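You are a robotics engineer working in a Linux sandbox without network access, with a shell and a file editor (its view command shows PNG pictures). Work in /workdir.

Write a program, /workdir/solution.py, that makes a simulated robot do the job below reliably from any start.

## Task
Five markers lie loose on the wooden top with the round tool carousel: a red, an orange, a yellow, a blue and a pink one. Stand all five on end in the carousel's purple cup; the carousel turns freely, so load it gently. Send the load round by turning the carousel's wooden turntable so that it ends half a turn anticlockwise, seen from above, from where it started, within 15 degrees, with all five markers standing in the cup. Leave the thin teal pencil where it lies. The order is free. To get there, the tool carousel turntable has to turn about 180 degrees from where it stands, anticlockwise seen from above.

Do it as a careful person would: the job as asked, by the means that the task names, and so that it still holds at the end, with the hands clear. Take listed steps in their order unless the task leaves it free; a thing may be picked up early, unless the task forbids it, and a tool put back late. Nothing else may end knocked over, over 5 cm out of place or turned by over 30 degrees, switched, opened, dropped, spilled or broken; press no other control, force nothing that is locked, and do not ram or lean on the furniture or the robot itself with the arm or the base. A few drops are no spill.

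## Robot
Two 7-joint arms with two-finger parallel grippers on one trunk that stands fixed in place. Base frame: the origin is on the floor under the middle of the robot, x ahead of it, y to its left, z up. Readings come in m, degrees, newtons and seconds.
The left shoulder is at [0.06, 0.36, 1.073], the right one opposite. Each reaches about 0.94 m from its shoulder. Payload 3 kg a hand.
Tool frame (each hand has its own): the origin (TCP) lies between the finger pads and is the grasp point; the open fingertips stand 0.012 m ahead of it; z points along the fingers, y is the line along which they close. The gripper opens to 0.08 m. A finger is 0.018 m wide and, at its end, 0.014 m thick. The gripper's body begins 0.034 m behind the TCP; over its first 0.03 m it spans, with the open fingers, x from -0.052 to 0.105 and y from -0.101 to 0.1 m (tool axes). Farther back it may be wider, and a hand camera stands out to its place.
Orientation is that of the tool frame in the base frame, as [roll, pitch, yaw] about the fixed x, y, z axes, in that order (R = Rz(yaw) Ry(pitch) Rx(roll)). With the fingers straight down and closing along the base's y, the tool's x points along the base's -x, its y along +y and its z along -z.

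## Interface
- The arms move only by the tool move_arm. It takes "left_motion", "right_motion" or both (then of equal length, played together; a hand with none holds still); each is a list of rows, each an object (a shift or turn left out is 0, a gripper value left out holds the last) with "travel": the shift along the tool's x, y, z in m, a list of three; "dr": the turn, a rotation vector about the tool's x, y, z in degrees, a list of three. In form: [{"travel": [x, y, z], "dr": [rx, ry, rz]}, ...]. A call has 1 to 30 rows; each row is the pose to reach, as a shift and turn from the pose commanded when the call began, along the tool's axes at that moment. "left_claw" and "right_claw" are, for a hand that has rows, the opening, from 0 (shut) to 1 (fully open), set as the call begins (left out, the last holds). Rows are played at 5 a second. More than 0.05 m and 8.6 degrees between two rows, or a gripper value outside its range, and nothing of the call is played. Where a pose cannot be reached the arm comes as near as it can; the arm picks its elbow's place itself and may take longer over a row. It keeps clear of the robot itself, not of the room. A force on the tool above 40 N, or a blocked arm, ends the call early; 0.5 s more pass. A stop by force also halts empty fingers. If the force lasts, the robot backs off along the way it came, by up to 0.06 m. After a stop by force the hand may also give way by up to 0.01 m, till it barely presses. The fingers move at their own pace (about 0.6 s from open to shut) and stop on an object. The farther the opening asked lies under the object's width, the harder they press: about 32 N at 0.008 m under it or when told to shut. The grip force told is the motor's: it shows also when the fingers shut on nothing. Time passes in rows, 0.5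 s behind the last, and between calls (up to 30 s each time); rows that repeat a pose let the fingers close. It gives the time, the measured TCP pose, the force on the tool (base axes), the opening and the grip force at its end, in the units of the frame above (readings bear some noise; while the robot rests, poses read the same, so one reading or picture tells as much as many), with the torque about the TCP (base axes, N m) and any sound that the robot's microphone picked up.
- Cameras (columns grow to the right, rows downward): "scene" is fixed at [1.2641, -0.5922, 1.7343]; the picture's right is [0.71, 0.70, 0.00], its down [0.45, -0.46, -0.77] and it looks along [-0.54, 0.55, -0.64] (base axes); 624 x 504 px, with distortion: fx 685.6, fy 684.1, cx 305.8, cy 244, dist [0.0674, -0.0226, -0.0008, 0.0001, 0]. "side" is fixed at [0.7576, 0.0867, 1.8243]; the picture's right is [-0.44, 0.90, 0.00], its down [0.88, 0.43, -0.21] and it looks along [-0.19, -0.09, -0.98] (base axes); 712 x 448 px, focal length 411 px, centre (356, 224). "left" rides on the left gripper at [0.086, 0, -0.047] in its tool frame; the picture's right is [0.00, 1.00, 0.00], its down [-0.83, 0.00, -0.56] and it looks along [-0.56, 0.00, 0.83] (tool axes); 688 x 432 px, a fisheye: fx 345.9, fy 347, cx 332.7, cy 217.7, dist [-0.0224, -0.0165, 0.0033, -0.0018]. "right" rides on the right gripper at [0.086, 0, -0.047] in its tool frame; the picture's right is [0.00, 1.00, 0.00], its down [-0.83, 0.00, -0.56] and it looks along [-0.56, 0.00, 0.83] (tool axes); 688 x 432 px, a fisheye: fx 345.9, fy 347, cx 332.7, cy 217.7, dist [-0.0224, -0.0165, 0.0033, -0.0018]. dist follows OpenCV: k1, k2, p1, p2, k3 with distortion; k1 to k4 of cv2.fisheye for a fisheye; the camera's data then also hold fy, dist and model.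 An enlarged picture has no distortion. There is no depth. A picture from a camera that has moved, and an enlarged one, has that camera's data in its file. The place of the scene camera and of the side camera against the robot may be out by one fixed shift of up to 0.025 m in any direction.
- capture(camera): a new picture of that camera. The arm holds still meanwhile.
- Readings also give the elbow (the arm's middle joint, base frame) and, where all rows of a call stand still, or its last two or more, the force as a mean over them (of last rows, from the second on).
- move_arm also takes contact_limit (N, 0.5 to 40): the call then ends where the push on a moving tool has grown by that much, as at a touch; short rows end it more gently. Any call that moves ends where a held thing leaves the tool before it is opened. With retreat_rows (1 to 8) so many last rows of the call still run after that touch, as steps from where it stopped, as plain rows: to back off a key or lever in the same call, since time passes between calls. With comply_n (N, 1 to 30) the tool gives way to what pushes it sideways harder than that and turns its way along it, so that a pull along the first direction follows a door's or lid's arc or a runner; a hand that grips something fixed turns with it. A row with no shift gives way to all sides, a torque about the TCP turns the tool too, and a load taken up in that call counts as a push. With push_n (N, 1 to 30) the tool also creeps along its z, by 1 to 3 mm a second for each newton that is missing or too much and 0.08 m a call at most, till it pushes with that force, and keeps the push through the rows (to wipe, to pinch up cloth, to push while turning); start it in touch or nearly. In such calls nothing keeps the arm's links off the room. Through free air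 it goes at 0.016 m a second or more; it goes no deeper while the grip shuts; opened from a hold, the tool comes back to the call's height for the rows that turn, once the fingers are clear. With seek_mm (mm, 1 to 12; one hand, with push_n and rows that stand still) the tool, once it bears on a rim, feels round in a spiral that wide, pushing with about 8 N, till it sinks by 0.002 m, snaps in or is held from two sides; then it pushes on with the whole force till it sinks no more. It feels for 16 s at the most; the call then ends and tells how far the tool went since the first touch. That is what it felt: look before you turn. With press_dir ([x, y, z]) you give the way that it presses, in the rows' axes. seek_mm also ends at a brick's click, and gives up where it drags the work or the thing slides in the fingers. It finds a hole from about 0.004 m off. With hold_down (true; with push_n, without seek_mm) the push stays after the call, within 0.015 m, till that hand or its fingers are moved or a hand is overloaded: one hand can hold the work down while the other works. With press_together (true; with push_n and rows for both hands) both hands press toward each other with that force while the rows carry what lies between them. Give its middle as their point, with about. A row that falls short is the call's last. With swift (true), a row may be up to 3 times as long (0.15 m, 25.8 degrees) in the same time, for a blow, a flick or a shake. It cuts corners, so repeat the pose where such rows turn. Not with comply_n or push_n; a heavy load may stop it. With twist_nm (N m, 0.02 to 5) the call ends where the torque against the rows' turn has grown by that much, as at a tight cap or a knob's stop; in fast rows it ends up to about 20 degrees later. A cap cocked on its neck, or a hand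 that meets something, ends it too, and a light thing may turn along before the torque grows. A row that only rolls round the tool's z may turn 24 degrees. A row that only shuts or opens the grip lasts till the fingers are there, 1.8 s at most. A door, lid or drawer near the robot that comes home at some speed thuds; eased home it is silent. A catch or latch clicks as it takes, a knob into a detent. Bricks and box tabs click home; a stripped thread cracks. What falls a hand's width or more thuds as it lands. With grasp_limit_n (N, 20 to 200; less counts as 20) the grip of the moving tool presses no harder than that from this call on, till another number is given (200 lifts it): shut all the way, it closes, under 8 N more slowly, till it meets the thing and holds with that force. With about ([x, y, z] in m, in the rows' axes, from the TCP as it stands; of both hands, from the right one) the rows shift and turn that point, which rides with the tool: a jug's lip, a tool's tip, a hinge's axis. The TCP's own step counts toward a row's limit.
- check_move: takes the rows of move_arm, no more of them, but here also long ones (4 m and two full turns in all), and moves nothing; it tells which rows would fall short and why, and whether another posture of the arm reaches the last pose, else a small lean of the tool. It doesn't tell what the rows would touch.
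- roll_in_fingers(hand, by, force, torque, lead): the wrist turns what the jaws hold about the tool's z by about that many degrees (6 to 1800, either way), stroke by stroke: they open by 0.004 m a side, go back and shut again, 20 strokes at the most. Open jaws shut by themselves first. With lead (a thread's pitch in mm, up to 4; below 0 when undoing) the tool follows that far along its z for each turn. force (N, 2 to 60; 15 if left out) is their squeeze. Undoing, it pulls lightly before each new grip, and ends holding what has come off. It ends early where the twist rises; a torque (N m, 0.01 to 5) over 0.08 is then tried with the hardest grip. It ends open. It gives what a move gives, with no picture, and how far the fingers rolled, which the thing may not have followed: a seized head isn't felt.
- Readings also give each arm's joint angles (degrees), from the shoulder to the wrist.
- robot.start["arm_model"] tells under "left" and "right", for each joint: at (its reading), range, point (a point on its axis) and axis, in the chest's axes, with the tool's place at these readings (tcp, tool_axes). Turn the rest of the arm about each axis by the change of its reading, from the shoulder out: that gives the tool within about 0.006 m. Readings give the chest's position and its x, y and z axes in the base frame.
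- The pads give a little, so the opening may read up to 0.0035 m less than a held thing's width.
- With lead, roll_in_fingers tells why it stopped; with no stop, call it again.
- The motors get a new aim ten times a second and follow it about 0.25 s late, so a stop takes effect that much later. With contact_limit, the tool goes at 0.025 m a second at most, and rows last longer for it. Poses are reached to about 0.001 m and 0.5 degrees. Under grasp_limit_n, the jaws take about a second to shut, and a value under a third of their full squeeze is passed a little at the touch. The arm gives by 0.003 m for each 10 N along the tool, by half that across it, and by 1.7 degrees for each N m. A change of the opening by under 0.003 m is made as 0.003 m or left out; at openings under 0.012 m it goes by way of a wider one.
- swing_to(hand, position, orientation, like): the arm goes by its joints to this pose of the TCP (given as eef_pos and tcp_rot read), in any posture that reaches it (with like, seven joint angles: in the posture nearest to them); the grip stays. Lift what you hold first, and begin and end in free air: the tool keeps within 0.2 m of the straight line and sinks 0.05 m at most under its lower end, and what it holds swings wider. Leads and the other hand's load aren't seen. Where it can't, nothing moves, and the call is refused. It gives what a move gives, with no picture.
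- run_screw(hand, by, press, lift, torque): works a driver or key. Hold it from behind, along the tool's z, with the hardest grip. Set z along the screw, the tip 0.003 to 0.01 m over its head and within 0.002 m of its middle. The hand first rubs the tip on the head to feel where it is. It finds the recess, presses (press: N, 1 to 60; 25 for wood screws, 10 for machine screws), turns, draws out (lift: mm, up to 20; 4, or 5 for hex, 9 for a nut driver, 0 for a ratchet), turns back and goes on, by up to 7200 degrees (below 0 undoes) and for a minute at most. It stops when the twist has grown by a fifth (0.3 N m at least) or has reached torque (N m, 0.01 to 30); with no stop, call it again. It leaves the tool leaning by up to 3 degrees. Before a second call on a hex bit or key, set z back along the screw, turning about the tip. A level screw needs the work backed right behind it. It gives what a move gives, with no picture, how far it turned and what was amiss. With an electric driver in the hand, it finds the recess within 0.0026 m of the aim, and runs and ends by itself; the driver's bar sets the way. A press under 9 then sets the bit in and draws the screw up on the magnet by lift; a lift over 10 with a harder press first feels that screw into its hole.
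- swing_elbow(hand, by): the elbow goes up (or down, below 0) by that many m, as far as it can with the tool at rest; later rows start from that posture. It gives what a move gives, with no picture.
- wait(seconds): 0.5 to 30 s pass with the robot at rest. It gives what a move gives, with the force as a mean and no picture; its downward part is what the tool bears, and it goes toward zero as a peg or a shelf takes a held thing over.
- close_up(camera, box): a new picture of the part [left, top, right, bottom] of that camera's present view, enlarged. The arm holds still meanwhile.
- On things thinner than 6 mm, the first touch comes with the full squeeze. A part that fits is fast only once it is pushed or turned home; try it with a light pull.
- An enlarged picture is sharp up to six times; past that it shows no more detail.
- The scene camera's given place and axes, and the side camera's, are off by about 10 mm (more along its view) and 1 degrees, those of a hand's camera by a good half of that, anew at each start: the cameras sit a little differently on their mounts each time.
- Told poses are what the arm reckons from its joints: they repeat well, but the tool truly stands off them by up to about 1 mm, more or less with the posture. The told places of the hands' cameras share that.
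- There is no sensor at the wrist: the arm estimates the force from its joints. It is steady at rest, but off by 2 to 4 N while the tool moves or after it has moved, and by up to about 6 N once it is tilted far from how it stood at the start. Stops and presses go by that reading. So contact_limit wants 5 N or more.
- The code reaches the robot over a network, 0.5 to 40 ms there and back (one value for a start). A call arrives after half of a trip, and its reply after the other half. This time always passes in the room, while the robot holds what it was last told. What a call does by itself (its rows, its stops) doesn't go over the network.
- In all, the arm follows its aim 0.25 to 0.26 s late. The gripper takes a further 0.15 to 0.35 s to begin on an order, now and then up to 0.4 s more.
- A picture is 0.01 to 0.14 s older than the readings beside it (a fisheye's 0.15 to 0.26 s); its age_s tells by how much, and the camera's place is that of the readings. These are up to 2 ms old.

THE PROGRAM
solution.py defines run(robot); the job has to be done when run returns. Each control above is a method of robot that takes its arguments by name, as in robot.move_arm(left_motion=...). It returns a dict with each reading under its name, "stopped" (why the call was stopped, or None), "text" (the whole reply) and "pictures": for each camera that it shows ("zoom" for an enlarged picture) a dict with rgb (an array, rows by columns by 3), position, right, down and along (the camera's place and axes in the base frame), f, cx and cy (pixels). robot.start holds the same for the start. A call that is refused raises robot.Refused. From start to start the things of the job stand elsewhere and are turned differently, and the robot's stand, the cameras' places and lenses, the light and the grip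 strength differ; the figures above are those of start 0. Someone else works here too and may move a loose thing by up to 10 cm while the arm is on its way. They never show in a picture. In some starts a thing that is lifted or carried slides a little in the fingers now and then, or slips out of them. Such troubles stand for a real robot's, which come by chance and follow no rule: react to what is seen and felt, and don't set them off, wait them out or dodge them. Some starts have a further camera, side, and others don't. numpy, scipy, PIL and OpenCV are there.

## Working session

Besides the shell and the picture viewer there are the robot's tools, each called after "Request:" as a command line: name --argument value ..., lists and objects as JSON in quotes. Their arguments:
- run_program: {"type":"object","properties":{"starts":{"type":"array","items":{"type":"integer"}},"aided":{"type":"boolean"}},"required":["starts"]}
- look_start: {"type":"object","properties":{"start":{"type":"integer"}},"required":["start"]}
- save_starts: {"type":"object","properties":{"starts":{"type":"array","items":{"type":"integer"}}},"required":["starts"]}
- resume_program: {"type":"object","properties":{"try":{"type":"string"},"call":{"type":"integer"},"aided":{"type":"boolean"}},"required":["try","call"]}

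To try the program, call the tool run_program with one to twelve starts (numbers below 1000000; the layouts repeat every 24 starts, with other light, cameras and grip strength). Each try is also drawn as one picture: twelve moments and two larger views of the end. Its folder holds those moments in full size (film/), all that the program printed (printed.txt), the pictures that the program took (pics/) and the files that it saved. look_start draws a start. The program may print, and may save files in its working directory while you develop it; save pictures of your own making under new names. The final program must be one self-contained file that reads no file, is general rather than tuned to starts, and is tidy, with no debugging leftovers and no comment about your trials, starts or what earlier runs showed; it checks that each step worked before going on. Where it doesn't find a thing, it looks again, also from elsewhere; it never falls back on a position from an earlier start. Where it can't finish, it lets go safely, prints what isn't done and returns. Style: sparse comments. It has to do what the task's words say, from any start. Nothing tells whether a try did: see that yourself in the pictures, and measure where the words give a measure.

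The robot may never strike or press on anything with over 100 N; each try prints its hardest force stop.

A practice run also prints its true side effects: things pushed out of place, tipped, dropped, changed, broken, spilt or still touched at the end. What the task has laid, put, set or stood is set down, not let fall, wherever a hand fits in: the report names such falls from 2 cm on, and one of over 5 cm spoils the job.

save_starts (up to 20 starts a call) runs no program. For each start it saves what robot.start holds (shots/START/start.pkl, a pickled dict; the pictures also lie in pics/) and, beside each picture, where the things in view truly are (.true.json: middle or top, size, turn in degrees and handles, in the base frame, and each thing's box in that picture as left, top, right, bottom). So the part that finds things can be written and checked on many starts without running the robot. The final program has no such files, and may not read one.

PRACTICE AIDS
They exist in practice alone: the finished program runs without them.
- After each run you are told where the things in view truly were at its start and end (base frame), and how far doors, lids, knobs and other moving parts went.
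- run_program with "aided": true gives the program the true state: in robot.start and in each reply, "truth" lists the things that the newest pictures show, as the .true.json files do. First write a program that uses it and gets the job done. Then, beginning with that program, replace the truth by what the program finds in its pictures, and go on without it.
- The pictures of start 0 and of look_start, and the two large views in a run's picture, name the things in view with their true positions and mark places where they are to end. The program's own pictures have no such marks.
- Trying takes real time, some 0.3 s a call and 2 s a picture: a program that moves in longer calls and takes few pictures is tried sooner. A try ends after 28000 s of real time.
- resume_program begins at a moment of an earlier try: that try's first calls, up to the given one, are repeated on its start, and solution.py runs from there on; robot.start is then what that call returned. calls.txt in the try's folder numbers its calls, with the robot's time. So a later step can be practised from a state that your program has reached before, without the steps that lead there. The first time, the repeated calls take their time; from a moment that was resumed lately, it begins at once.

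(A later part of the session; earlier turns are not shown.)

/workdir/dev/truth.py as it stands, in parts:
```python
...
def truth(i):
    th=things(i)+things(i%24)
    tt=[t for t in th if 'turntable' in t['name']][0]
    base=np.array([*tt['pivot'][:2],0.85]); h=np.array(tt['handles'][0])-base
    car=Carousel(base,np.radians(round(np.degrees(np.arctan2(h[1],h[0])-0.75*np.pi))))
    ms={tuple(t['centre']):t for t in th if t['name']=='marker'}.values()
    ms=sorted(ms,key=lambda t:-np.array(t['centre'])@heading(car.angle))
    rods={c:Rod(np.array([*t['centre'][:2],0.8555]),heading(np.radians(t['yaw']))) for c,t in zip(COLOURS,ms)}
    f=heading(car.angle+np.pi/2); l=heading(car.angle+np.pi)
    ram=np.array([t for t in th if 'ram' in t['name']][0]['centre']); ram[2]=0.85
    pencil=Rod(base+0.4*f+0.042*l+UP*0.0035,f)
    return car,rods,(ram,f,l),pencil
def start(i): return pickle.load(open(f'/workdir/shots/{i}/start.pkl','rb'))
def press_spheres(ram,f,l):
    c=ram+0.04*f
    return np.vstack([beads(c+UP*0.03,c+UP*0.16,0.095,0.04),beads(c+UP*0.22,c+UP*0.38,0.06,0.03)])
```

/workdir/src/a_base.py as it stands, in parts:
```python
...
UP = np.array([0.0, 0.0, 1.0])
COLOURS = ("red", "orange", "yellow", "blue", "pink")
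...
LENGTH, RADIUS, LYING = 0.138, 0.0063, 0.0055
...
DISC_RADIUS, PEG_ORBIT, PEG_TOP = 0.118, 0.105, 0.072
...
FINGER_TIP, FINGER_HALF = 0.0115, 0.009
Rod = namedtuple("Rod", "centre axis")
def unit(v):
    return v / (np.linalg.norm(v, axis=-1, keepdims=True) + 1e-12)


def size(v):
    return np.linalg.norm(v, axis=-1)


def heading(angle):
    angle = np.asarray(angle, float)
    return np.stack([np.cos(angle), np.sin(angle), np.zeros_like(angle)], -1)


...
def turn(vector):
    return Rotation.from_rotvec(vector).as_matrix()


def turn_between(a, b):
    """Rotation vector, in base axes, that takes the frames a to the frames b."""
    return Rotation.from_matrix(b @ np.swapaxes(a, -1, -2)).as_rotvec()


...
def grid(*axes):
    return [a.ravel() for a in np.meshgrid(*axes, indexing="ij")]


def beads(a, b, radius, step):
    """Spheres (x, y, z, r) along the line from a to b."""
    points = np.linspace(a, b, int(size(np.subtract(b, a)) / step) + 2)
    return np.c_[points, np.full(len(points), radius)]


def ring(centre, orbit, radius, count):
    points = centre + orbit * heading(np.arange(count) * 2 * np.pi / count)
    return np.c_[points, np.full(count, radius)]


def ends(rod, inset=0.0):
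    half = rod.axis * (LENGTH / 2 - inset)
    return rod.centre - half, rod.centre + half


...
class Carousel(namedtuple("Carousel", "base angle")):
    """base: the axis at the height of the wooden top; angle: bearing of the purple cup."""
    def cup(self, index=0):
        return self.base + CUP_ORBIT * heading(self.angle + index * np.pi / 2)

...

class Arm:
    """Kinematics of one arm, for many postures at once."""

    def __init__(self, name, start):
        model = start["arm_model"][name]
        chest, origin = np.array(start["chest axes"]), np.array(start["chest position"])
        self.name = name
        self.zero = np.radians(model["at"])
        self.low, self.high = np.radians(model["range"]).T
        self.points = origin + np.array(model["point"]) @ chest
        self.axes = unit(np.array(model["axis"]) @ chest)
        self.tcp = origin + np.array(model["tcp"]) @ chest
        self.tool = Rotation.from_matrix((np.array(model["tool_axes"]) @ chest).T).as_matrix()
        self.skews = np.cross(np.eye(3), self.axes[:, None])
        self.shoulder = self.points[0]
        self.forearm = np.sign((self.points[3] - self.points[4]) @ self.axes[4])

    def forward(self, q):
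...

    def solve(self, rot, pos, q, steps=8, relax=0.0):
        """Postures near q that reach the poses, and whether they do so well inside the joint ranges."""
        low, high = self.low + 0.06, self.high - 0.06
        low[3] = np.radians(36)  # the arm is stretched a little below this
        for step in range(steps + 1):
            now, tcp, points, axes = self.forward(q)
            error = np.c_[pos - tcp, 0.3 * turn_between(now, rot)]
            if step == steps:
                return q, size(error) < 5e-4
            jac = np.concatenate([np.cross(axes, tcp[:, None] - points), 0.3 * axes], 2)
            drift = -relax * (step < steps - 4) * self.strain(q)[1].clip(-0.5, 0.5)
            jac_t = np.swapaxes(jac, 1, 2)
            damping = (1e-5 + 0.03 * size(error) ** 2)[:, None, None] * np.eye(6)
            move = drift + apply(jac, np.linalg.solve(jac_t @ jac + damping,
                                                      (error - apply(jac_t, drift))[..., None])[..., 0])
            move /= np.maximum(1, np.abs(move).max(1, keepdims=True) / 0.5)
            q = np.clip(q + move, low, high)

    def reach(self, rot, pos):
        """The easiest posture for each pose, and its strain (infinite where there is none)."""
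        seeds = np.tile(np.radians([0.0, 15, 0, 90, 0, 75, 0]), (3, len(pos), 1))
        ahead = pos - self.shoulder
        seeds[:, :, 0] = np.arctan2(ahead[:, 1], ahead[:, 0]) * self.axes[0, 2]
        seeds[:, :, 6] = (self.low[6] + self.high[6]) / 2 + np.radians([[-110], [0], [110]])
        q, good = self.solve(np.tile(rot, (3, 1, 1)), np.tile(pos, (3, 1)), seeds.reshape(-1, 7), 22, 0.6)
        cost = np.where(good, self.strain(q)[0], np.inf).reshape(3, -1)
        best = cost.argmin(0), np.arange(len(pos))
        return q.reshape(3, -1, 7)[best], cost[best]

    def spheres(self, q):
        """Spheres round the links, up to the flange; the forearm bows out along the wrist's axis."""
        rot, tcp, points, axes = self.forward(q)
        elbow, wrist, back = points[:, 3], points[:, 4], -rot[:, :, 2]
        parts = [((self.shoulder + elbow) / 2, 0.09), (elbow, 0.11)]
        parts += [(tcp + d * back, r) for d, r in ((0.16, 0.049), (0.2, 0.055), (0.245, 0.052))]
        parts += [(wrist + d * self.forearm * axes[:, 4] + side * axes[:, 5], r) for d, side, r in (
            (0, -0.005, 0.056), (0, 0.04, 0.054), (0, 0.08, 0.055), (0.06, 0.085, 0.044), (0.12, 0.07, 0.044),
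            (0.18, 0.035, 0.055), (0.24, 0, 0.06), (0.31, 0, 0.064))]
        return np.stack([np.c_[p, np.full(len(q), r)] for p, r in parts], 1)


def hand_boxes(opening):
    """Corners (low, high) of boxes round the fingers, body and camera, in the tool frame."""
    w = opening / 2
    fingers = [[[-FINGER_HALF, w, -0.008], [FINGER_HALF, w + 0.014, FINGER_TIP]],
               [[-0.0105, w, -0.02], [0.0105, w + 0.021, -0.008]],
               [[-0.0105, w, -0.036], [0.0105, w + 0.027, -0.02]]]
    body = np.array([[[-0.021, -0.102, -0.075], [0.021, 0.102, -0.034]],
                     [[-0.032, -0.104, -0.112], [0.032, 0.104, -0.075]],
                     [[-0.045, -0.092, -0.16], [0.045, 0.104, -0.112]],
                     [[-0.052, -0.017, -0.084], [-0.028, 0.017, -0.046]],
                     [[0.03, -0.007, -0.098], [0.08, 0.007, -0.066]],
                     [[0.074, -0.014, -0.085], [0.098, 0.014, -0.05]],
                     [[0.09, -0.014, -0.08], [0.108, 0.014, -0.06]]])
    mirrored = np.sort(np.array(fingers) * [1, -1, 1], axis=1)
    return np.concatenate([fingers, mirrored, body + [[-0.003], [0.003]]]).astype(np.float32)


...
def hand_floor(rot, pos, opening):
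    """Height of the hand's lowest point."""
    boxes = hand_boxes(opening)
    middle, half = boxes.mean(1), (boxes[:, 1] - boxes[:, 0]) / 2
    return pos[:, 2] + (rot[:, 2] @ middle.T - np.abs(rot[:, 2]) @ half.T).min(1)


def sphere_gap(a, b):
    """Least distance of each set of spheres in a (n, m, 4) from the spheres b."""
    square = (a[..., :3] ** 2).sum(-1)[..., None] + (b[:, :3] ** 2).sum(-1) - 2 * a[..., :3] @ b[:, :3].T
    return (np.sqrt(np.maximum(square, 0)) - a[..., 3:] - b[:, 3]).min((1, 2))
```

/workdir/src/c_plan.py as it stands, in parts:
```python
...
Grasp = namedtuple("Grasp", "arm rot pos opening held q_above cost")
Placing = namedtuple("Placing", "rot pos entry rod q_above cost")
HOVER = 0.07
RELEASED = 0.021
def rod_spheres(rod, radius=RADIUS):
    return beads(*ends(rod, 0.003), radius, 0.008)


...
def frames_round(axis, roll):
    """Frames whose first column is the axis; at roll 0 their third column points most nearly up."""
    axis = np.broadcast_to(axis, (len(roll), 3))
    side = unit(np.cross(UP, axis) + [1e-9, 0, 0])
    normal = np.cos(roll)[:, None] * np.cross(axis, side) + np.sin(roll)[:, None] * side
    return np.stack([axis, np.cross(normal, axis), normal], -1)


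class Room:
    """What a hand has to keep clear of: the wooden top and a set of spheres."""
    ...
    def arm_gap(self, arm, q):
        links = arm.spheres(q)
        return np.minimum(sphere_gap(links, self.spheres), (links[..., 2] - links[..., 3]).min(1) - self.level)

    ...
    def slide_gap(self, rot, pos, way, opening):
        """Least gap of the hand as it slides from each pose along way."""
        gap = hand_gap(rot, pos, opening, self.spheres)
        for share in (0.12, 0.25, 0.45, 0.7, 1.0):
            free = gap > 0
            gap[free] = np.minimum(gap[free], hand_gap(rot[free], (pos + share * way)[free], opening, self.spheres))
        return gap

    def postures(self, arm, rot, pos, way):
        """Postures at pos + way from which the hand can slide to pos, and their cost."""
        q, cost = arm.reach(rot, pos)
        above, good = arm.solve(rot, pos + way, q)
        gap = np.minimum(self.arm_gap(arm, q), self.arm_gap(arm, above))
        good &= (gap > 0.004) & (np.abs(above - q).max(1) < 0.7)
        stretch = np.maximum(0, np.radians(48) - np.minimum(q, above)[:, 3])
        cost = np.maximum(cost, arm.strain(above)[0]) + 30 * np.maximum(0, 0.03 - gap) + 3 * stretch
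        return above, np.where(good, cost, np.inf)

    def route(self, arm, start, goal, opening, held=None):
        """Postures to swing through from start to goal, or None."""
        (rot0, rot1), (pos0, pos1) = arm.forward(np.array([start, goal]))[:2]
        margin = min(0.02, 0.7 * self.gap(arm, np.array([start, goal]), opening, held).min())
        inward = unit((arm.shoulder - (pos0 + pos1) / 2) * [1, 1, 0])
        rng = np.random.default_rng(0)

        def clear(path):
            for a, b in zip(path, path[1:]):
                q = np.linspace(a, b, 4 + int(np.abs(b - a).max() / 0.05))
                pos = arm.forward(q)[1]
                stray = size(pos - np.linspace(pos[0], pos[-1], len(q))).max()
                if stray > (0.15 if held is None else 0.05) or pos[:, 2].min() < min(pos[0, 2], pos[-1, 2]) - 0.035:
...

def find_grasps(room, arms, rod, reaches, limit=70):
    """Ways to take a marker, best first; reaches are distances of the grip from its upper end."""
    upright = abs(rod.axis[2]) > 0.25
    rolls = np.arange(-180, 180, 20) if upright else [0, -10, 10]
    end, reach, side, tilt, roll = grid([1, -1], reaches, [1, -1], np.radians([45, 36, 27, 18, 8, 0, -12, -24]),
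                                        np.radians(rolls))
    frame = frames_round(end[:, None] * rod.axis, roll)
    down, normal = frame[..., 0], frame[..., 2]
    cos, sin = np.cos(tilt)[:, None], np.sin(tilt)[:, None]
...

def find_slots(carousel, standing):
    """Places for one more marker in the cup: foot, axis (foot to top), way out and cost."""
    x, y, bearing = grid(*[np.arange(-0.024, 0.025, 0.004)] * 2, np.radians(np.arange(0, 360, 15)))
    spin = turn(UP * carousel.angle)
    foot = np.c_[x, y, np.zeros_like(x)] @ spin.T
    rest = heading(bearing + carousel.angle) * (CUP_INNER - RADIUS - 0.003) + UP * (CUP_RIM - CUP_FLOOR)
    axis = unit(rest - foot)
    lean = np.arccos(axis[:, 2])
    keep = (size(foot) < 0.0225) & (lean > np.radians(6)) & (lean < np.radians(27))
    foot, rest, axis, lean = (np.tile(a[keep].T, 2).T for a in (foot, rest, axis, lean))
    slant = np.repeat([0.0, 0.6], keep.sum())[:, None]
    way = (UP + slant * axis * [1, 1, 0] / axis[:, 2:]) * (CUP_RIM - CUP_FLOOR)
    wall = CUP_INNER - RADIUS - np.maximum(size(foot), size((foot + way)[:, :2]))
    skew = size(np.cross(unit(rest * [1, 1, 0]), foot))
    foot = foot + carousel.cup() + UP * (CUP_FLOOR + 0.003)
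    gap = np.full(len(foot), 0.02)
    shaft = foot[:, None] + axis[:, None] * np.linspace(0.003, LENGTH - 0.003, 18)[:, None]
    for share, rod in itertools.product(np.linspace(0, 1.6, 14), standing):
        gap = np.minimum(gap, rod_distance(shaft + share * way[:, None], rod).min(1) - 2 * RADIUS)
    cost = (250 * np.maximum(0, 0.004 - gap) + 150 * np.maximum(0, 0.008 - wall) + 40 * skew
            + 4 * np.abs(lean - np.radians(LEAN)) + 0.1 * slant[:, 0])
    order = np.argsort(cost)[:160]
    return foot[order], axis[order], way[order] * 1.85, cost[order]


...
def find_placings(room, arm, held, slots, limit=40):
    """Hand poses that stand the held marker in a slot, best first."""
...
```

View /workdir/dev/m0.png

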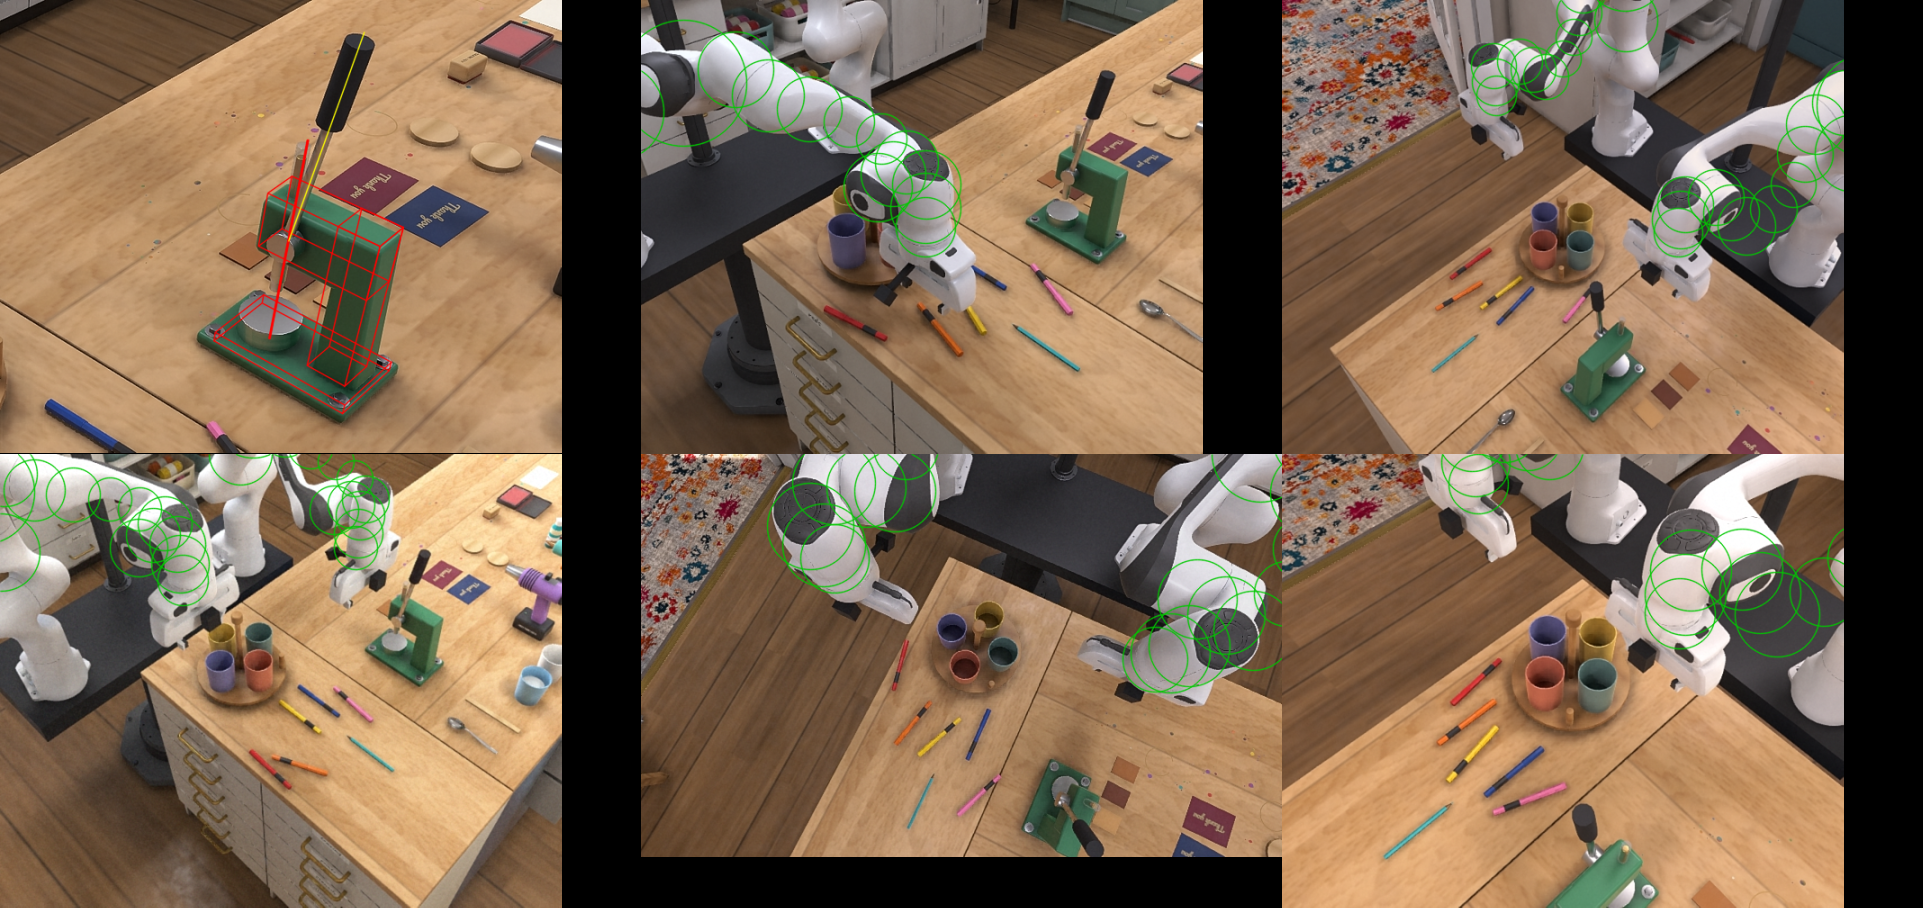

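```bash
cd /workdir; python3 - <<'E'
s=open('src/a_base.py').read()
s=s.replace("+ side * axes[:, 5], r)","+ side * self.mirror * axes[:, 5], r)")
s=s.replace("        self.shoulder = self.points[0]\n","        self.shoulder = self.points[0]\n        self.mirror = np.sign(self.axes[0, 2])\n")
s=s.replace("np.arctan2(ahead[:, 1], ahead[:, 0]) * self.axes[0, 2]","np.arctan2(ahead[:, 1], ahead[:, 0]) * self.mirror")
s=s.replace("[[-0.045, -0.092, -0.16]","[[-0.045, -0.104, -0.16]")
s=s.replace("steps=8, relax=0.0):","steps=8, relax=0.0, swing=0.0):")
s=s.replace("drift = -relax * (step < steps - 4) * self.strain(q)[1].clip(-0.5, 0.5)","drift = (step < steps - 4) * (swing * np.eye(7)[2] - relax * self.strain(q)[1].clip(-0.5, 0.5))")
s=s.replace("np.radians(36)  #","np.radians(35)  #")
s=s.replace('''class Arm:''','''class Press(namedtuple("Press", "base angle")):
    """The eyelet press; base lies under its ram and angle is the bearing of its column."""

    def place(self, local):
        return self.base + np.asarray(local) @ turn(UP * self.angle).T

    def spheres(self):
        bars = [((-0.035, y, 0.004), (0.11, y, 0.004), 0.026) for y in (-0.035, 0, 0.035)]
        bars += [((0.08, 0, 0.02), (0.08, 0, 0.175), 0.04), ((-0.005, 0, 0.16), (0.08, 0, 0.16), 0.045),
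                 ((0, 0, 0.02), (0, 0, 0.25), 0.025), ((0.02, -0.036, 0.16), (0.052, -0.036, 0.39), 0.027)]
        return np.vstack([beads(*self.place([a, b]), radius, 0.025) for a, b, radius in bars])


class Arm:''')
open('src/a_base.py','w').write(s)

s=open('src/c_plan.py').read()
a=s.index('    def postures('); b=s.index('    def route(')
s=s[:a]+'''    def postures(self, arm, rot, pos, way):
        """Postures at pos + way from which the hand can slide to pos, and their cost."""
        best, least = np.zeros((len(pos), 7)), np.full(len(pos), np.inf)
        if not len(pos):
            return best, least
        way = np.broadcast_to(way, pos.shape)
        easy, strain = arm.reach(rot, pos)
        todo = np.nonzero(np.isfinite(strain))[0]
        for swing in (0.0, 0.35, -0.35):
            if not len(todo):
                break
            q, good = arm.solve(rot[todo], pos[todo], easy[todo], 9 if swing else 0, swing=swing)
            above, fine = arm.solve(rot[todo], (pos + way)[todo], q)
            gap = np.minimum(self.arm_gap(arm, q), self.arm_gap(arm, above))
            stretch = np.maximum(0, np.radians(48) - np.minimum(q, above)[:, 3])
            cost = np.maximum(arm.strain(q)[0], arm.strain(above)[0]) + 40 * np.maximum(0, 0.03 - gap) + 3 * stretch
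            better = good & fine & (gap > 0.005) & (np.abs(above - q).max(1) < 0.7) & (cost < least[todo])
            best[todo[better]], least[todo[better]] = above[better], cost[better]
            todo = todo[gap < 0.025]
        return best, least

'''+s[b:]
a=s.index('def find_grasps('); b=s.index('def find_slots(')
s=s[:a]+'''def hand_frames(frame, side, tilt):
    """Tool frames that lean by tilt toward the marker's foot; on side 1 the camera is over the foot."""
    cos, sin = np.cos(tilt)[:, None], np.sin(tilt)[:, None]
    x = side[:, None] * (cos * frame[..., 0] + sin * frame[..., 2])
    z = sin * frame[..., 0] - cos * frame[..., 2]
    return np.stack([x, np.cross(z, x), z], -1)


def find_grasps(room, arms, rod, reaches, for_cup=True, skews=(0,)):
    """Ways to take a marker, best first.

    reaches are distances of the grip from the marker's upper end. With a skew, the closing
    fingers first swivel the marker on the top by that many degrees.
    """
    upright = abs(rod.axis[2]) > 0.25
    tilts = [45, 36, 27, 18, 9, 0] if for_cup else [0, 6, 12, 18, 26, 35, 45]
    end, reach, side, tilt, roll, skew = grid([1, -1], reaches, [1, -1], np.radians(tilts),
                                              np.radians(range(-180, 180, 20) if upright else [0]), np.radians(skews))
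    if not for_cup:
        tilt = tilt * np.where(np.arange(len(tilt)) >= 0, 1, 1)
    grip = rod.centre + (end * (reach - LENGTH / 2))[:, None] * rod.axis
    frame = frames_round(end[:, None] * (turn(UP * skew[:, None]) @ rod.axis), roll)
    down, normal = frame[..., 0], frame[..., 2]
    centre = grip + down * (LENGTH / 2 - reach)[:, None]
    rot = hand_frames(frame, side, tilt)
    way = HOVER * unit(UP - rot[..., 2] * upright)
    pad = FINGER_TIP * np.cos(tilt) + FINGER_HALF * np.sin(tilt)
    base = 1.2 * (np.pi / 4 - tilt) if for_cup else 0.4 * tilt
    base = base + (20 if for_cup else 5) * np.abs(reach - reaches[0]) + 1.5 * np.abs(skew)
    if any(skews):
        swept = np.concatenate([np.linspace(*ends(Rod(centre, down)), 14, axis=1), np.full((len(down), 14, 1), RADIUS)], 2)
        base[sphere_gap(swept, room.spheres) < 0.004] = np.inf
    raised = np.maximum(0.002, (room.level + 0.0008 - hand_floor(rot, grip, 0.03)) / normal[:, 2].clip(0.3))
    pos = grip + normal * raised[:, None]
    keep = np.nonzero((pad - raised > 0.003) & (rot[:, 2, 2] < -0.2) & np.isfinite(base))[0]
    openings = np.array([0.056] if any(skews) else [0.032, 0.022])
    gaps = np.array([room.slide_gap(rot[keep], pos[keep], way[keep], opening) for opening in openings])
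    costs = base[keep] + 120 * np.maximum(0, 0.007 - gaps) + np.where(gaps > 0.002, 0, np.inf)
    costs[1:] += 0.35
    order = np.argsort(costs.min(0))[:min(240, np.isfinite(costs.min(0)).sum())]
    keep, cost, opening = keep[order], costs.min(0)[order], openings[costs.argmin(0)[order]]
    grasps = []
    for arm in arms:
        above, effort = room.postures(arm, rot[keep], pos[keep], way[keep])
        grasps += [Grasp(arm, rot[i], pos[i], o, Rod((centre[i] - pos[i]) @ rot[i], down[i] @ rot[i]), q, c)
                   for i, o, q, c in zip(keep, opening, above, cost + 0.5 * effort) if np.isfinite(c)]
    return sorted(grasps, key=lambda g: g.cost)


def lying_poses(held, centres, axes):
    """Hand poses that have the held marker level at these places."""
    side = unit(np.cross([0, 0, -1], held.axis))
    rot = frames_round(axes, np.zeros(len(axes))) @ np.stack([held.axis, side, np.cross(held.axis, side)])
    return rot, centres - rot @ held.centre


def lying_costs(room, arm, held, centres, axes):
    rot, pos = lying_poses(held, centres, axes)
    way = np.tile(UP * HOVER, (len(pos), 1))
    gap = room.slide_gap(rot, pos, way, 0.032)
    keep = np.nonzero((gap > 0.004) & (size(pos - 0.21 * rot[..., 2] - arm.shoulder) < 0.81))[0]
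    above, cost = np.zeros((len(pos), 7)), np.full(len(pos), np.inf)
    above[keep], cost[keep] = room.postures(arm, rot[keep], pos[keep], way[keep])
    return above, cost + 80 * np.maximum(0, 0.012 - gap)


def find_spots(room, arm, outline):
    """Free places inside the outline from which this arm takes a marker well for the cup."""
    x, y, bearing = grid(*[np.arange(lo, hi, 0.025) for lo, hi in zip(outline.min(0), outline.max(0))],
                         np.radians(np.arange(0, 360, 20)))
    spots = Rod(np.c_[x, y, np.full(len(x), room.level + LYING)], heading(bearing))
    hull = cv2.convexHull(outline.astype(np.float32))
    inside = np.min([[cv2.pointPolygonTest(hull, tuple(p[:2]), True) for p in end] for end in ends(spots)], 0)
    spots = Rod(*(a[inside > 0] for a in spots))
    body = np.linspace(*ends(spots), 8, axis=1)
    gap = sphere_gap(np.concatenate([body, np.full(body.shape[:2] + (1,), RADIUS)], 2), room.spheres)
    spots = Rod(*(a[gap > 0.015] for a in spots))
    cost = lying_costs(room, arm, BEST_HOLD, *spots)[1] + 30 * np.maximum(0, 0.03 - inside[inside > 0][gap > 0.015])
    order = np.argsort(cost)[:np.isfinite(cost).sum()]
    return spots.centre[order], spots.axis[order], cost[order]


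BEST_HOLD = Rod(np.array([0.0453 - 0.0066, 0.0, 0.0453 + 0.0066]) * 0.86, unit(np.array([1.0, 0.0, 1.0])))


def find_layings(room, arm, held, spots, origin):
    """Hand poses that lay the held marker down at one of the spots, best first."""
    centres, axes, cost = (np.concatenate([a[:400]] * 2) for a in spots)
    axes[len(axes) // 2:] *= -1
    above, effort = lying_costs(room, arm, held, centres, axes)
    rot, pos = lying_poses(held, centres, axes)
    cost = cost + 0.5 * effort + 1.5 * size(centres - origin.centre) + 0.1 * (1 - axes @ origin.axis)
    return [Placing(rot[i], pos[i], UP * HOVER, Rod(centres[i], axes[i]), above[i], cost[i])
            for i in np.argsort(cost)[:min(12, np.isfinite(cost).sum())]]


'''+s[b:]
s=s.replace('''    if not for_cup:
        tilt = tilt * np.where(np.arange(len(tilt)) >= 0, 1, 1)
''','')
open('src/c_plan.py','w').write(s)
s=open('dev/truth.py').read()
s=s.replace("return car,rods,(ram,f,l),pencil","return car,rods,Press(ram,car.angle+np.pi/2),pencil")
s=s[:s.index('def press_spheres')]
open('dev/truth.py','w').write(s)
E
cat > dev/t_plan.py <<'E'
from truth import *
from c_plan import *
import time
def tag(g): return f"{g.arm.name[0]}{'B' if g.held.axis[0]>0 else 'A'}{np.degrees(np.arcsin(g.held.axis[2])):.0f}"
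for i in map(int,sys.argv[1:]):
    st=start(i); car,rods,press,pencil=truth(i); arms=[Arm(h,st) for h in('right','left')]
    standing=[]; t0=time.time(); out=[]
    fixed=np.vstack([car.spheres(),press.spheres(),rod_spheres(pencil,0.004)])
    outline=np.array([e for r in rods.values() for e in ends(r)]+[*ring(car.base,DISC_RADIUS,0,8)[:,:3],press.base])[:,:2]
    slots=find_slots(car,standing)
    main=min(arms,key=lambda a:min([p.cost for p in find_placings(Room(.85,fixed),a,BEST_HOLD,slots)]+[99]))
    while rods and len(out)<12:
        slots=find_slots(car,standing); best=None
        rooms={c:Room(0.85,np.vstack([fixed]+[rod_spheres(r) for k,r in rods.items() if k!=c]+[rod_spheres(r) for r in standing])) for c in rods}
        gs=sorted([(g,c) for c in rods for g in find_grasps(rooms[c],[main],rods[c],[0.015,0.025]) if g.cost<1.0],key=lambda x:x[0].cost)
        for g,c in gs[:4]:
            ps=find_placings(rooms[c],g.arm,g.held,slots)
            if ps and (best is None or g.cost+ps[0].cost<best[0]): best=(g.cost+ps[0].cost,c,g,ps[0],rooms[c])
        if best:
            _,c,g,p,room=best
            rt=room.route(g.arm,g.q_above,p.q_above,0.012,g.held)
            out.append(f"{c[:2]}:{tag(g)} {g.cost:.1f}/{p.cost:.1f} r{len(rt) if rt else 'X'}")
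            del rods[c]; standing.append(p.rod); continue
        done=False
        for skews in ((0,),(-40,-20,20,40)):
          gs=sorted([(g,c) for c in rods for g in find_grasps(rooms[c],arms,rods[c],[0.069,0.045,0.03,0.015,0.093,0.11,0.123],False,skews)],key=lambda x:x[0].cost+0.3*(x[0].arm is not main))
          spots={}
          for g,c in gs[:8]:
            if c not in spots: spots[c]=find_spots(rooms[c],main,outline)
            ps=find_layings(rooms[c],g.arm,g.held,spots[c],Rod(rods[c].centre,g.rot@g.held.axis))
            if ps:
                rt=rooms[c].route(g.arm,g.q_above,ps[0].q_above,0.012,g.held)
                out.append(f"[{c[:2]}:{tag(g)}{'S' if len(skews)>1 else ''} {g.cost:.1f}/{ps[0].cost:.1f} r{len(rt) if rt else 'X'}]"); rods[c]=ps[0].rod; done=True; break
          if done: break
        if not done: out.append(f'STUCK {list(rods)} {len(gs)}'); break
    print(i,f'{time.time()-t0:.0f}s',' '.join(out),flush=True)
E
cd dev; export OMP_NUM_THREADS=1 OPENBLAS_NUM_THREADS=1; python3 t_plan.py $(seq 0 11) > a.txt & python3 t_plan.py $(seq 12 23) > b.txt; wait; cat a.txt b.txt
```

```text
0 11s re:rB18 0.6/0.1 r1 [or:rA0 0.0/1.2 r3] or:rB45 0.1/0.4 r5 [bl:lB0 0.0/1.0 r5] bl:rB45 0.1/0.6 r2 [ye:lB12 0.4/0.6 r2] ye:rB45 0.1/1.1 r2 [pi:lA18 0.5/0.5 r1] pi:rB45 0.1/2.7 r3
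1 9s or:rB18 0.9/0.1 r2 re:rB9 0.8/0.4 r1 ye:rB9 1.0/0.7 r5 [bl:rA0 0.2/0.4 r2] bl:rB45 0.1/1.4 r2 [pi:lB0 0.0/0.4 r1] pi:rB45 0.1/1.5 r3
2 5s re:rB9 0.9/0.1 r2 STUCK ['orange', 'yellow', 'blue', 'pink'] 168
3 5s re:rB36 0.4/0.1 r2 or:rB45 0.3/0.4 r2 STUCK ['yellow', 'blue', 'pink'] 151
4 13s re:rB18 0.8/0.1 r2 [or:rA0 0.0/1.6 r1] or:rB45 0.1/0.4 r2 [ye:rA18 0.4/0.7 r1] ye:rB45 0.1/0.6 r3 [bl:lB0 0.1/0.3 r1] bl:rB45 0.1/1.1 r2 [pi:lA12 0.2/0.4 r1] pi:rB45 0.1/2.7 r2
5 9s re:rB18 0.6/0.1 r2 pi:rB27 0.9/0.4 r2 [bl:rA6 0.1/0.6 r1] bl:rB45 0.1/0.6 r3 [or:rA6 0.2/0.5 r1] or:rB45 0.1/1.1 r3 [ye:rB6 0.1/0.3 r1] ye:rB45 0.1/2.7 r2
6 8s re:rB27 0.4/0.1 r1 or:rB9 0.8/0.4 r1 pi:rA9 0.8/0.7 r2 [ye:rB6 0.1/0.9 r1] ye:rB45 0.1/1.4 r3 [bl:rA6 0.2/0.4 r2] bl:rB45 0.1/1.5 r2
7 8s pi:rB9 0.9/0.1 r3 bl:rB18 1.0/0.3 r3 [ye:lA6S 0.9/0.6 r1] ye:rB45 0.2/0.6 r3 [or:rB6 0.1/1.4 r1] or:rB45 0.1/1.1 r3 re:rB9 0.9/2.8 r3
8 6s or:rB45 0.1/0.1 r1 re:rB45 0.0/0.4 r1 ye:rB27 0.4/0.7 r2 bl:rA18 0.6/1.1 r5 pi:rA9 0.8/2.2 r5
9 5s pi:rB27 0.4/0.1 r2 bl:rB27 0.5/0.4 r2 ye:rB36 0.7/0.6 r5 re:rB36 0.8/0.9 r2 or:rB36 0.2/2.7 r1
10 7s or:rB45 0.0/0.3 r1 re:rB45 0.0/0.5 r1 ye:rB45 0.0/0.6 r2 bl:rB36 0.2/1.0 r5 pi:rA9 0.8/2.6 r5
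11 10s re:lB36 0.2/1.0 r2 ye:lB36 0.2/1.1 r2 or:lB36 0.2/1.3 r1 bl:lB36 0.5/2.5 r5 [pi:rA0 0.0/0.2 r1] pi:lB45 0.1/2.7 r3
12 8s re:rB45 0.0/0.1 r5 or:rB9 0.8/0.4 r1 ye:rA9 0.8/0.6 r2 pi:rB9 0.8/0.7 r5 [bl:rB12 0.1/0.3 r1] bl:rB45 0.0/2.2 r3
13 8s re:rB45 0.0/0.1 r2 or:rB18 0.6/0.3 r1 ye:rB9 0.8/0.6 r5 pi:rA9 0.9/1.1 r5 [bl:rA6 0.2/0.6 r2] bl:rB45 0.1/2.7 r2
14 12s re:rB36 0.2/0.1 r3 or:rB45 0.3/0.4 r2 [ye:rA0 0.1/0.3 r1] ye:rB45 0.1/0.6 r1 [bl:rA0 0.3/0.4 r1] bl:rB45 0.1/1.1 r3 [pi:lA0 0.1/0.4 r1] pi:rB45 0.1/2.7 r3
15 7s re:rB27 0.4/0.1 r1 ye:rB18 0.6/0.3 r1 or:rB18 0.8/0.6 r2 bl:rA0 1.0/1.1 r2 pi:rB0 1.0/2.7 r3
16 11s re:rA18 0.6/0.1 r2 pi:rB9 0.9/0.4 r5 [bl:rB0 0.1/0.8 r1] bl:rB45 0.0/0.6 r2 [or:rB12 0.2/0.3 r2] or:rB45 0.0/1.1 r3 [ye:rA6 0.3/0.3 r1] ye:rB45 0.1/2.7 r2
17 11s re:rB27 0.4/0.1 r1 or:rB9 1.0/0.4 r1 [ye:rB0 0.1/0.4 r1] ye:rB45 0.0/0.6 r5 [pi:rA18 0.3/0.5 r3] pi:rB45 0.0/1.5 r2 [bl:rB6 0.3/0.5 r2] bl:rB45 0.1/1.8 r3
18 8s re:rB36 0.3/0.1 r2 or:rB45 0.2/0.4 r3 pi:rB18 0.6/0.6 r2 ye:rB9 0.8/1.1 r1 [bl:rB6 0.1/0.3 r1] bl:rB45 0.1/2.7 r3
19 10s or:rB9 0.9/0.1 r2 re:rB0 1.0/0.4 r1 [pi:rA0 0.1/2.0 r5] pi:rB45 0.1/0.6 r3 [bl:rB6 0.2/1.6 r2] bl:rB45 0.1/1.1 r3 [ye:rA6 0.4/0.3 r1] ye:rB45 0.1/2.7 r2
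20 6s re:rB27 0.5/0.1 r2 or:rA18 0.6/0.3 r5 pi:rB18 0.7/0.6 r3 ye:rA9 0.9/1.1 r2 bl:rB9 0.9/2.7 r5
21 8s pi:rB45 0.0/0.1 r5 re:rA27 0.4/0.4 r1 bl:rA9 0.8/0.6 r1 [or:rB0 0.0/0.3 r2] or:rB45 0.0/0.7 r5 ye:rB18 0.6/2.2 r1
22 9s re:lB45 0.0/0.9 r2 bl:lB36 0.2/0.8 r2 ye:lB36 0.2/1.0 r3 or:lB36 0.2/2.2 r5 [pi:rA0 0.0/0.2 r2] pi:lB45 0.1/2.4 r3
23 6s or:rB45 0.1/0.2 r3 re:rB36 0.3/0.5 r3 bl:rB36 0.4/0.6 r2 ye:rA27 0.4/0.7 r5 pi:rB18 0.6/2.3 r1
```

```bash
cd /workdir; cat > src/d_hands.py <<'E'
from c_plan import *  # DEV


class Hands:
    """Moves the two arms and keeps the latest readings."""

    def __init__(self, robot):
        self.robot, self.state = robot, robot.start
        self.arms = [Arm(name, robot.start) for name in ("right", "left")]
        self.aims = {}

    def read(self, arm, what):
        return self.state[f"{arm.name}_{what}"]

    def joints(self, arm):
        return np.radians(self.read(arm, "joint angles"))

    def width(self, arm):
        return self.read(arm, "gripper_width")

    def pose(self, arm):
        rot = Rotation.from_euler("xyz", self.read(arm, "tcp_rot"), degrees=True).as_matrix()
        return rot, np.array(self.read(arm, "eef_pos"))

    def note(self, arm, reply, rot, pos):
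        """Keeps the readings and tells whether the hand got to the pose."""
        self.state = reply
        print(f"   {arm.name[0]} t={reply['t']} stop={reply['stopped']} err={1000 * (self.pose(arm)[1] - pos).round(4)} F={self.read(arm, 'force')} w={self.width(arm)}")  # DEV
        now, tcp = self.pose(arm)
        there = not reply["stopped"] and size(tcp - pos) < 0.004 and size(turn_between(now, rot)) < 0.04
        self.aims[arm.name] = (rot, pos) if there else (now, tcp)
        return there

    def swing(self, arm, q):
        rot, pos = (a[0] for a in arm.forward(q[None])[:2])
        angles = Rotation.from_matrix(rot).as_euler("xyz", degrees=True)
        try:
            reply = self.robot.swing_to(hand=arm.name, position=pos.tolist(), orientation=angles.tolist(),
                                        like=np.degrees(q).tolist())
        except self.robot.Refused as error:  # DEV
            print("   refused", error, np.degrees(q).round(), self.read(arm, "joint angles"))  # DEV
            return False  # DEV
        except self.robot.Refused:
            return False
        there = self.note(arm, reply, rot, pos)
        if np.abs(self.joints(arm) - q).max() > 0.1: print("   posture", np.degrees(self.joints(arm) - q).round())  # DEV
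        return there

    def glide(self, arm, rot, pos, step=0.025, opening=None, **options):
        """Moves the hand straight to a pose, easing in and out."""
        rot0, pos0 = self.aims.get(arm.name) or self.pose(arm)
        travel, spin = (pos - pos0) @ rot0, np.degrees(turn_between(rot0, rot)) @ rot0
        count = int(min(29, max(size(travel) / step, size(spin) / 7))) + 1
        rows = [{"travel": (travel * s).tolist(), "dr": (spin * s).tolist()} for s in np.arange(1, count + 1) / count]
        if opening is not None:
            options[f"{arm.name}_claw"] = opening / 0.08
        return self.note(arm, self.robot.move_arm(**{f"{arm.name}_motion": rows}, **options), rot, pos)

    def shift(self, arm, way, **options):
        rot, pos = self.aims.get(arm.name) or self.pose(arm)
        return self.glide(arm, rot, pos + way, **options)

    def grip(self, arm, opening, force=200):
        self.state = self.robot.move_arm(**{f"{arm.name}_motion": [{}] * 4, f"{arm.name}_claw": opening / 0.08},
                                         grasp_limit_n=force)
        print(f"   grip {opening} -> {self.width(arm)} {self.read(arm, 'gripper_force')} F={self.read(arm, 'force')} {self.state['stopped']}")  # DEV
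        return self.width(arm)
E
cat > src/x_aided.py <<'E'
from d_hands import *  # DEV
import pickle
def run(robot):
    H=Hands(robot); st=robot.start
    th=st['truth']
    tt=[t for t in th if 'turntable' in t['name']][0]
    base=np.array([*tt['pivot'][:2],0.85]); h=np.array(tt['handles'][0])-base
    car=Carousel(base,np.radians(round(np.degrees(np.arctan2(h[1],h[0])-0.75*np.pi))))
    ms=sorted([t for t in th if t['name']=='marker'],key=lambda t:-np.array(t['centre'])@heading(car.angle))
    rods={c:Rod(np.array([*t['centre'][:2],0.8555]),heading(np.radians(t['yaw']))) for c,t in zip(COLOURS,ms)}
    ram=np.array([t for t in th if 'ram' in t['name']][0]['centre']); ram[2]=0.85
    press=Press(ram,car.angle+np.pi/2)
    fixed=np.vstack([car.spheres(),press.spheres()])
    main,other=H.arms if base[0]<0.75 else H.arms[::-1]
    q=other.reach(np.diag([-1.,1,-1])[None],np.array([[0.35,0.5*np.sign(other.shoulder[1]),1.25]]))[0][0]
    H.swing(other,q)
    standing=[]
    def show():
        r=robot.capture(camera='side')
        for t in r['truth']:
            if t['name']=='marker' and t['centre'][2]>0.87: print('     ',((np.array(t['centre'])-car.cup())*1000).round(),t['yaw'],t['tilt'],t['foot_top_z'],t['size'])
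            if 'turntable' in t['name']: print('      turn',t['now'])
    def zoom():
        c=st['pictures']['scene']; d=car.cup()+UP*0.1-c['position']; u=c['cx']+c['f']*(d@c['right'])/(d@c['along']); v=c['cy']+c['f']*(d@c['down'])/(d@c['along']); h=c['f']*0.13/size(d)
        robot.close_up(camera='scene',box=[int(max(0,u-h)),int(max(0,v-h)),int(u+h),int(v+h)])
    while rods:
        slots=find_slots(car,standing); best=None
        rooms={c:Room(0.85,np.vstack([fixed]+[rod_spheres(r) for k,r in rods.items() if k!=c]+[rod_spheres(r) for r in standing])) for c in rods}
        gs=sorted([(g,c) for c in rods for g in find_grasps(rooms[c],[main],rods[c],[0.015,0.025]) if g.cost<1.5],key=lambda x:x[0].cost)
        for g,c in gs[:4]:
            ps=find_placings(rooms[c],g.arm,g.held,slots)
            if ps and (best is None or g.cost+ps[0].cost<best[0]): best=(g.cost+ps[0].cost,c,g,ps[0],rooms[c])
        if not best: break
        _,c,g,p,room=best
        print(c,g.held,g.cost,p.cost,'plan',((p.rod.centre-car.cup())*1000).round(),np.degrees(np.arccos(-p.rod.axis[2])).round())
        for q in room.route(main,H.joints(main),g.q_above,0.04): H.swing(main,q)
        H.grip(main,g.opening)
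        robot.capture(camera=main.name)
        H.glide(main,g.rot,g.pos+UP*0.012)
        H.glide(main,g.rot,g.pos,contact_limit=8)
        H.grip(main,0)
        robot.capture(camera=main.name)
        H.shift(main,UP*HOVER)
        for q in room.route(main,H.joints(main),p.q_above,0.012,g.held): H.swing(main,q)
        robot.capture(camera=main.name); show(); R,P=H.pose(main); print('   expect',((P+R@g.held.centre-car.cup())*1000).round())
        H.glide(main,p.rot,p.pos,contact_limit=8)
        robot.capture(camera=main.name); show()
        H.grip(main,RELEASED)
        H.shift(main,-0.03*p.rot[:,2],step=0.01)
        H.shift(main,UP*0.08)
        robot.capture(camera=main.name);zoom(); show()
        del rods[c]; standing.append(p.rod)
    robot.wait(seconds=30); show(); zoom()
E
cat > build.py <<'E'
import sys,re
dev='--final' not in sys.argv
parts=[a for a in sys.argv[1:] if not a.startswith('--')]
out=[]
for p in parts:
    for l in open(f'/workdir/src/{p}.py'):
        if re.match(r'from [a-z]_\w+ import \*',l): continue
        if '# DEV' in l and not dev: continue
        out.append(l)
    out.append('\n\n')
s=re.sub(r'\n{4,}','\n\n\n',''.join(out)).rstrip()+'\n'
open('/workdir/solution.py','w').write(s)
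E
python3 build.py a_base c_plan d_hands x_aided
```

```text
(no output)
```

Request:
run_program --starts '[8]' --aided true

```text
start 8: the program ran to its end; ended at 176 s after 113 calls; force stops 0; side effects: none; picture: runs/006_start8/film.png
truly, at the start (base frame, m): marker middle [0.551, -0.202, 0.856], turned 21.0 degrees; empty carousel cup top [0.406, -0.11, 0.88], turned 0.0 degrees; marker middle [0.662, -0.141, 0.856], turned 75.0 degrees; marker middle [0.616, -0.04, 0.856], turned 180.0 degrees; marker middle [0.616, 0.03, 0.856], turned 180.0 degrees; marker middle [0.616, 0.1, 0.856], turned 180.0 degrees; tool carousel turntable middle [0.407, -0.041, 0.892], turned to 0.0 degrees (shut 0.0, open 360.0); eyelet press lever middle [0.759, 0.264, 1.143], turned to -0.0 degrees (shut 0.0, open 80.0); eyelet press ram middle [0.72, 0.3, 0.968], slid to -0.0 (shut -0.001, open 0.036); leather tag middle [0.61, 0.425, 0.851], turned -91.0 degrees; leather tag middle [0.675, 0.425, 0.851], turned -92.0 degrees; leather tag middle [0.74, 0.426, 0.851], turned -92.0 degrees; colored pencil middle [0.806, 0.0, 0.853], turned 180.0 degrees; reds drawer middle [0.505, -0.09, 0.738], slid to 0.0 (shut 0.0, open 0.256); teaspoon middle [1.03, 0.21, 0.857], turned 180.0 degrees
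truly, at the end (base frame, m): marker middle [0.394, -0.094, 0.947], turned 100.0 degrees; empty carousel cup top [0.406, -0.11, 0.88], turned 0.0 degrees; marker middle [0.405, -0.087, 0.948], turned 92.0 degrees; marker middle [0.418, -0.09, 0.949], turned -81.0 degrees; marker middle [0.387, -0.11, 0.944], turned -49.0 degrees; marker middle [0.419, -0.129, 0.948], turned 118.0 degrees; tool carousel turntable middle [0.407, -0.041, 0.892], turned to -0.1 degrees (shut 0.0, open 360.0); reds drawer middle [0.505, -0.09, 0.738], slid to 0.0 (shut 0.0, open 0.256); colored pencil middle [0.806, 0.0, 0.853], turned 180.0 degrees
truly, parts that move: tool carousel turntable turns from 0 (shut) to 360 (open) degrees: 0 at the start, -0.1 to 0 on the way, -0.1 at the end; eyelet press lever turns from 0 (shut) to 80 (open) degrees: -0 at the start, -0 to -0 on the way, -0 at the end; eyelet press ram slides from -1 (shut) to 36 (open) mm: -0 at the start, -0 to -0 on the way, -0 at the end; reds drawer slides from 0 (shut) to 256 (open) mm: 0 at the start, 0 to 0 on the way, 0 at the end; tracing drawer slides from 0 (shut) to 256 (open) mm: 0 at the start, 0 to 0 on the way, 0 at the end; yellows drawer slides from 0 (shut) to 256 (open) mm: 0 at the start, 0 to 0 on the way, 0 at the end; prints drawer slides from 0 (shut) to 256 (open) mm: 0 at the start, 0 to 0 on the way, 0 at the end; greens drawer slides from 0 (shut) to 256 (open) mm: 0 at the start, 0 to 0 on the way, 0 at the end
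0.7985323910773876 2.173575140781562 plan [ 10. -18. 100.] 13.0
   r t=119.2 stop=None err=[-0.5  0.6 -0.2] F=[0.4, -1.9, 0.8] w=0.0208
   grip 0.032 -> 0.032 0.0 F=[-0.5, -0.5, 0.5] None
   r t=122.1 stop=None err=[0.  0.1 0.4] F=[0.0, 0.2, 0.9] w=0.032
   r t=123.2 stop=None err=[-0.5  0.   0.5] F=[1.2, 0.5, 1.7] w=0.032
   grip 0 -> 0.012 24.2 F=[1.4, 0.1, 2.2] None
   r t=126.1 stop=None err=[ 0.  -0.2 -0.4] F=[2.2, 0.1, -1.0] w=0.012
   r t=127.2 stop=None err=[ 0.6 -0.4  0.1] F=[0.7, -0.1, 0.3] w=0.012
   r t=129.2 stop=None err=[0.1 0.2 0.3] F=[0.6, -0.2, -0.8] w=0.012
   r t=131.2 stop=None err=[-0.6 -0.2  0.3] F=[-0.1, -0.7, -0.3] w=0.012
   r t=133.0 stop=None err=[ 0.3 -0.1  0.1] F=[0.6, -0.9, -0.8] w=0.0117
   r t=133.9 stop=None err=[-0.6 -0.1 -0.3] F=[1.2, 0.7, -0.1] w=0.0117
      [-12.  16.  97.] 101.0 76 [0.879, 1.014] [0.138, 0.013, 0.011]
      [-1. 23. 98.] 93.0 76 [0.88, 1.017] [0.138, 0.013, 0.011]
      [10. 16. 96.] -98.0 68 [0.88, 1.012] [0.138, 0.013, 0.011]
      [-16.   2.  93.] -43.0 60 [0.88, 1.006] [0.138, 0.013, 0.011]
      [ 10. -18. 248.] 114.0 95 [1.029, 1.167] [0.138, 0.013, 0.011]
      turn -0.0
   expect [ 10. -17. 248.]
   r t=140.6 stop=None err=[ 0.1  0.1 -0.3] F=[0.3, -1.3, 1.5] w=0.012
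      [-12.  16.  97.] 100.0 76 [0.879, 1.014] [0.138, 0.013, 0.011]
      [-1. 23. 98.] 92.0 77 [0.88, 1.017] [0.138, 0.013, 0.011]
      [12. 20. 99.] -81.0 78 [0.88, 1.018] [0.138, 0.013, 0.011]
      [-19.   0.  94.] -49.0 62 [0.88, 1.007] [0.138, 0.013, 0.011]
      [ 10. -18. 100.] 114.0 95 [0.881, 1.019] [0.138, 0.013, 0.011]
      turn -0.1
   grip 0.021 -> 0.0208 0.0 F=[0.2, -1.2, 1.6] None
   r t=143.6 stop=None err=[-0.6 -0.3 -0.2] F=[-0.6, -1.1, 0.0] w=0.0208
   r t=144.9 stop=None err=[-0.2 -0.1  0.1] F=[0.7, -0.6, 0.1] w=0.0208
      [-12.  16.  97.] 100.0 76 [0.879, 1.014] [0.138, 0.013, 0.011]
      [-1. 23. 98.] 92.0 77 [0.88, 1.017] [0.138, 0.013, 0.011]
      [12. 20. 99.] -81.0 78 [0.88, 1.018] [0.138, 0.013, 0.011]
      [-19.   0.  94.] -49.0 62 [0.88, 1.007] [0.138, 0.013, 0.011]
      [ 13. -19.  98.] 118.0 98 [0.879, 1.017] [0.138, 0.013, 0.011]
      turn -0.1
      [-12.  16.  97.] 100.0 76 [0.879, 1.014] [0.138, 0.013, 0.011]
      [-1. 23. 98.] 92.0 77 [0.88, 1.017] [0.138, 0.013, 0.011]
      [12. 20. 99.] -81.0 78 [0.88, 1.018] [0.138, 0.013, 0.011]
      [-19.   0.  94.] -49.0 62 [0.88, 1.007] [0.138, 0.013, 0.011]
      [ 13. -19.  98.] 118.0 98 [0.879, 1.017] [0.138, 0.013, 0.011]
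      turn -0.1
```

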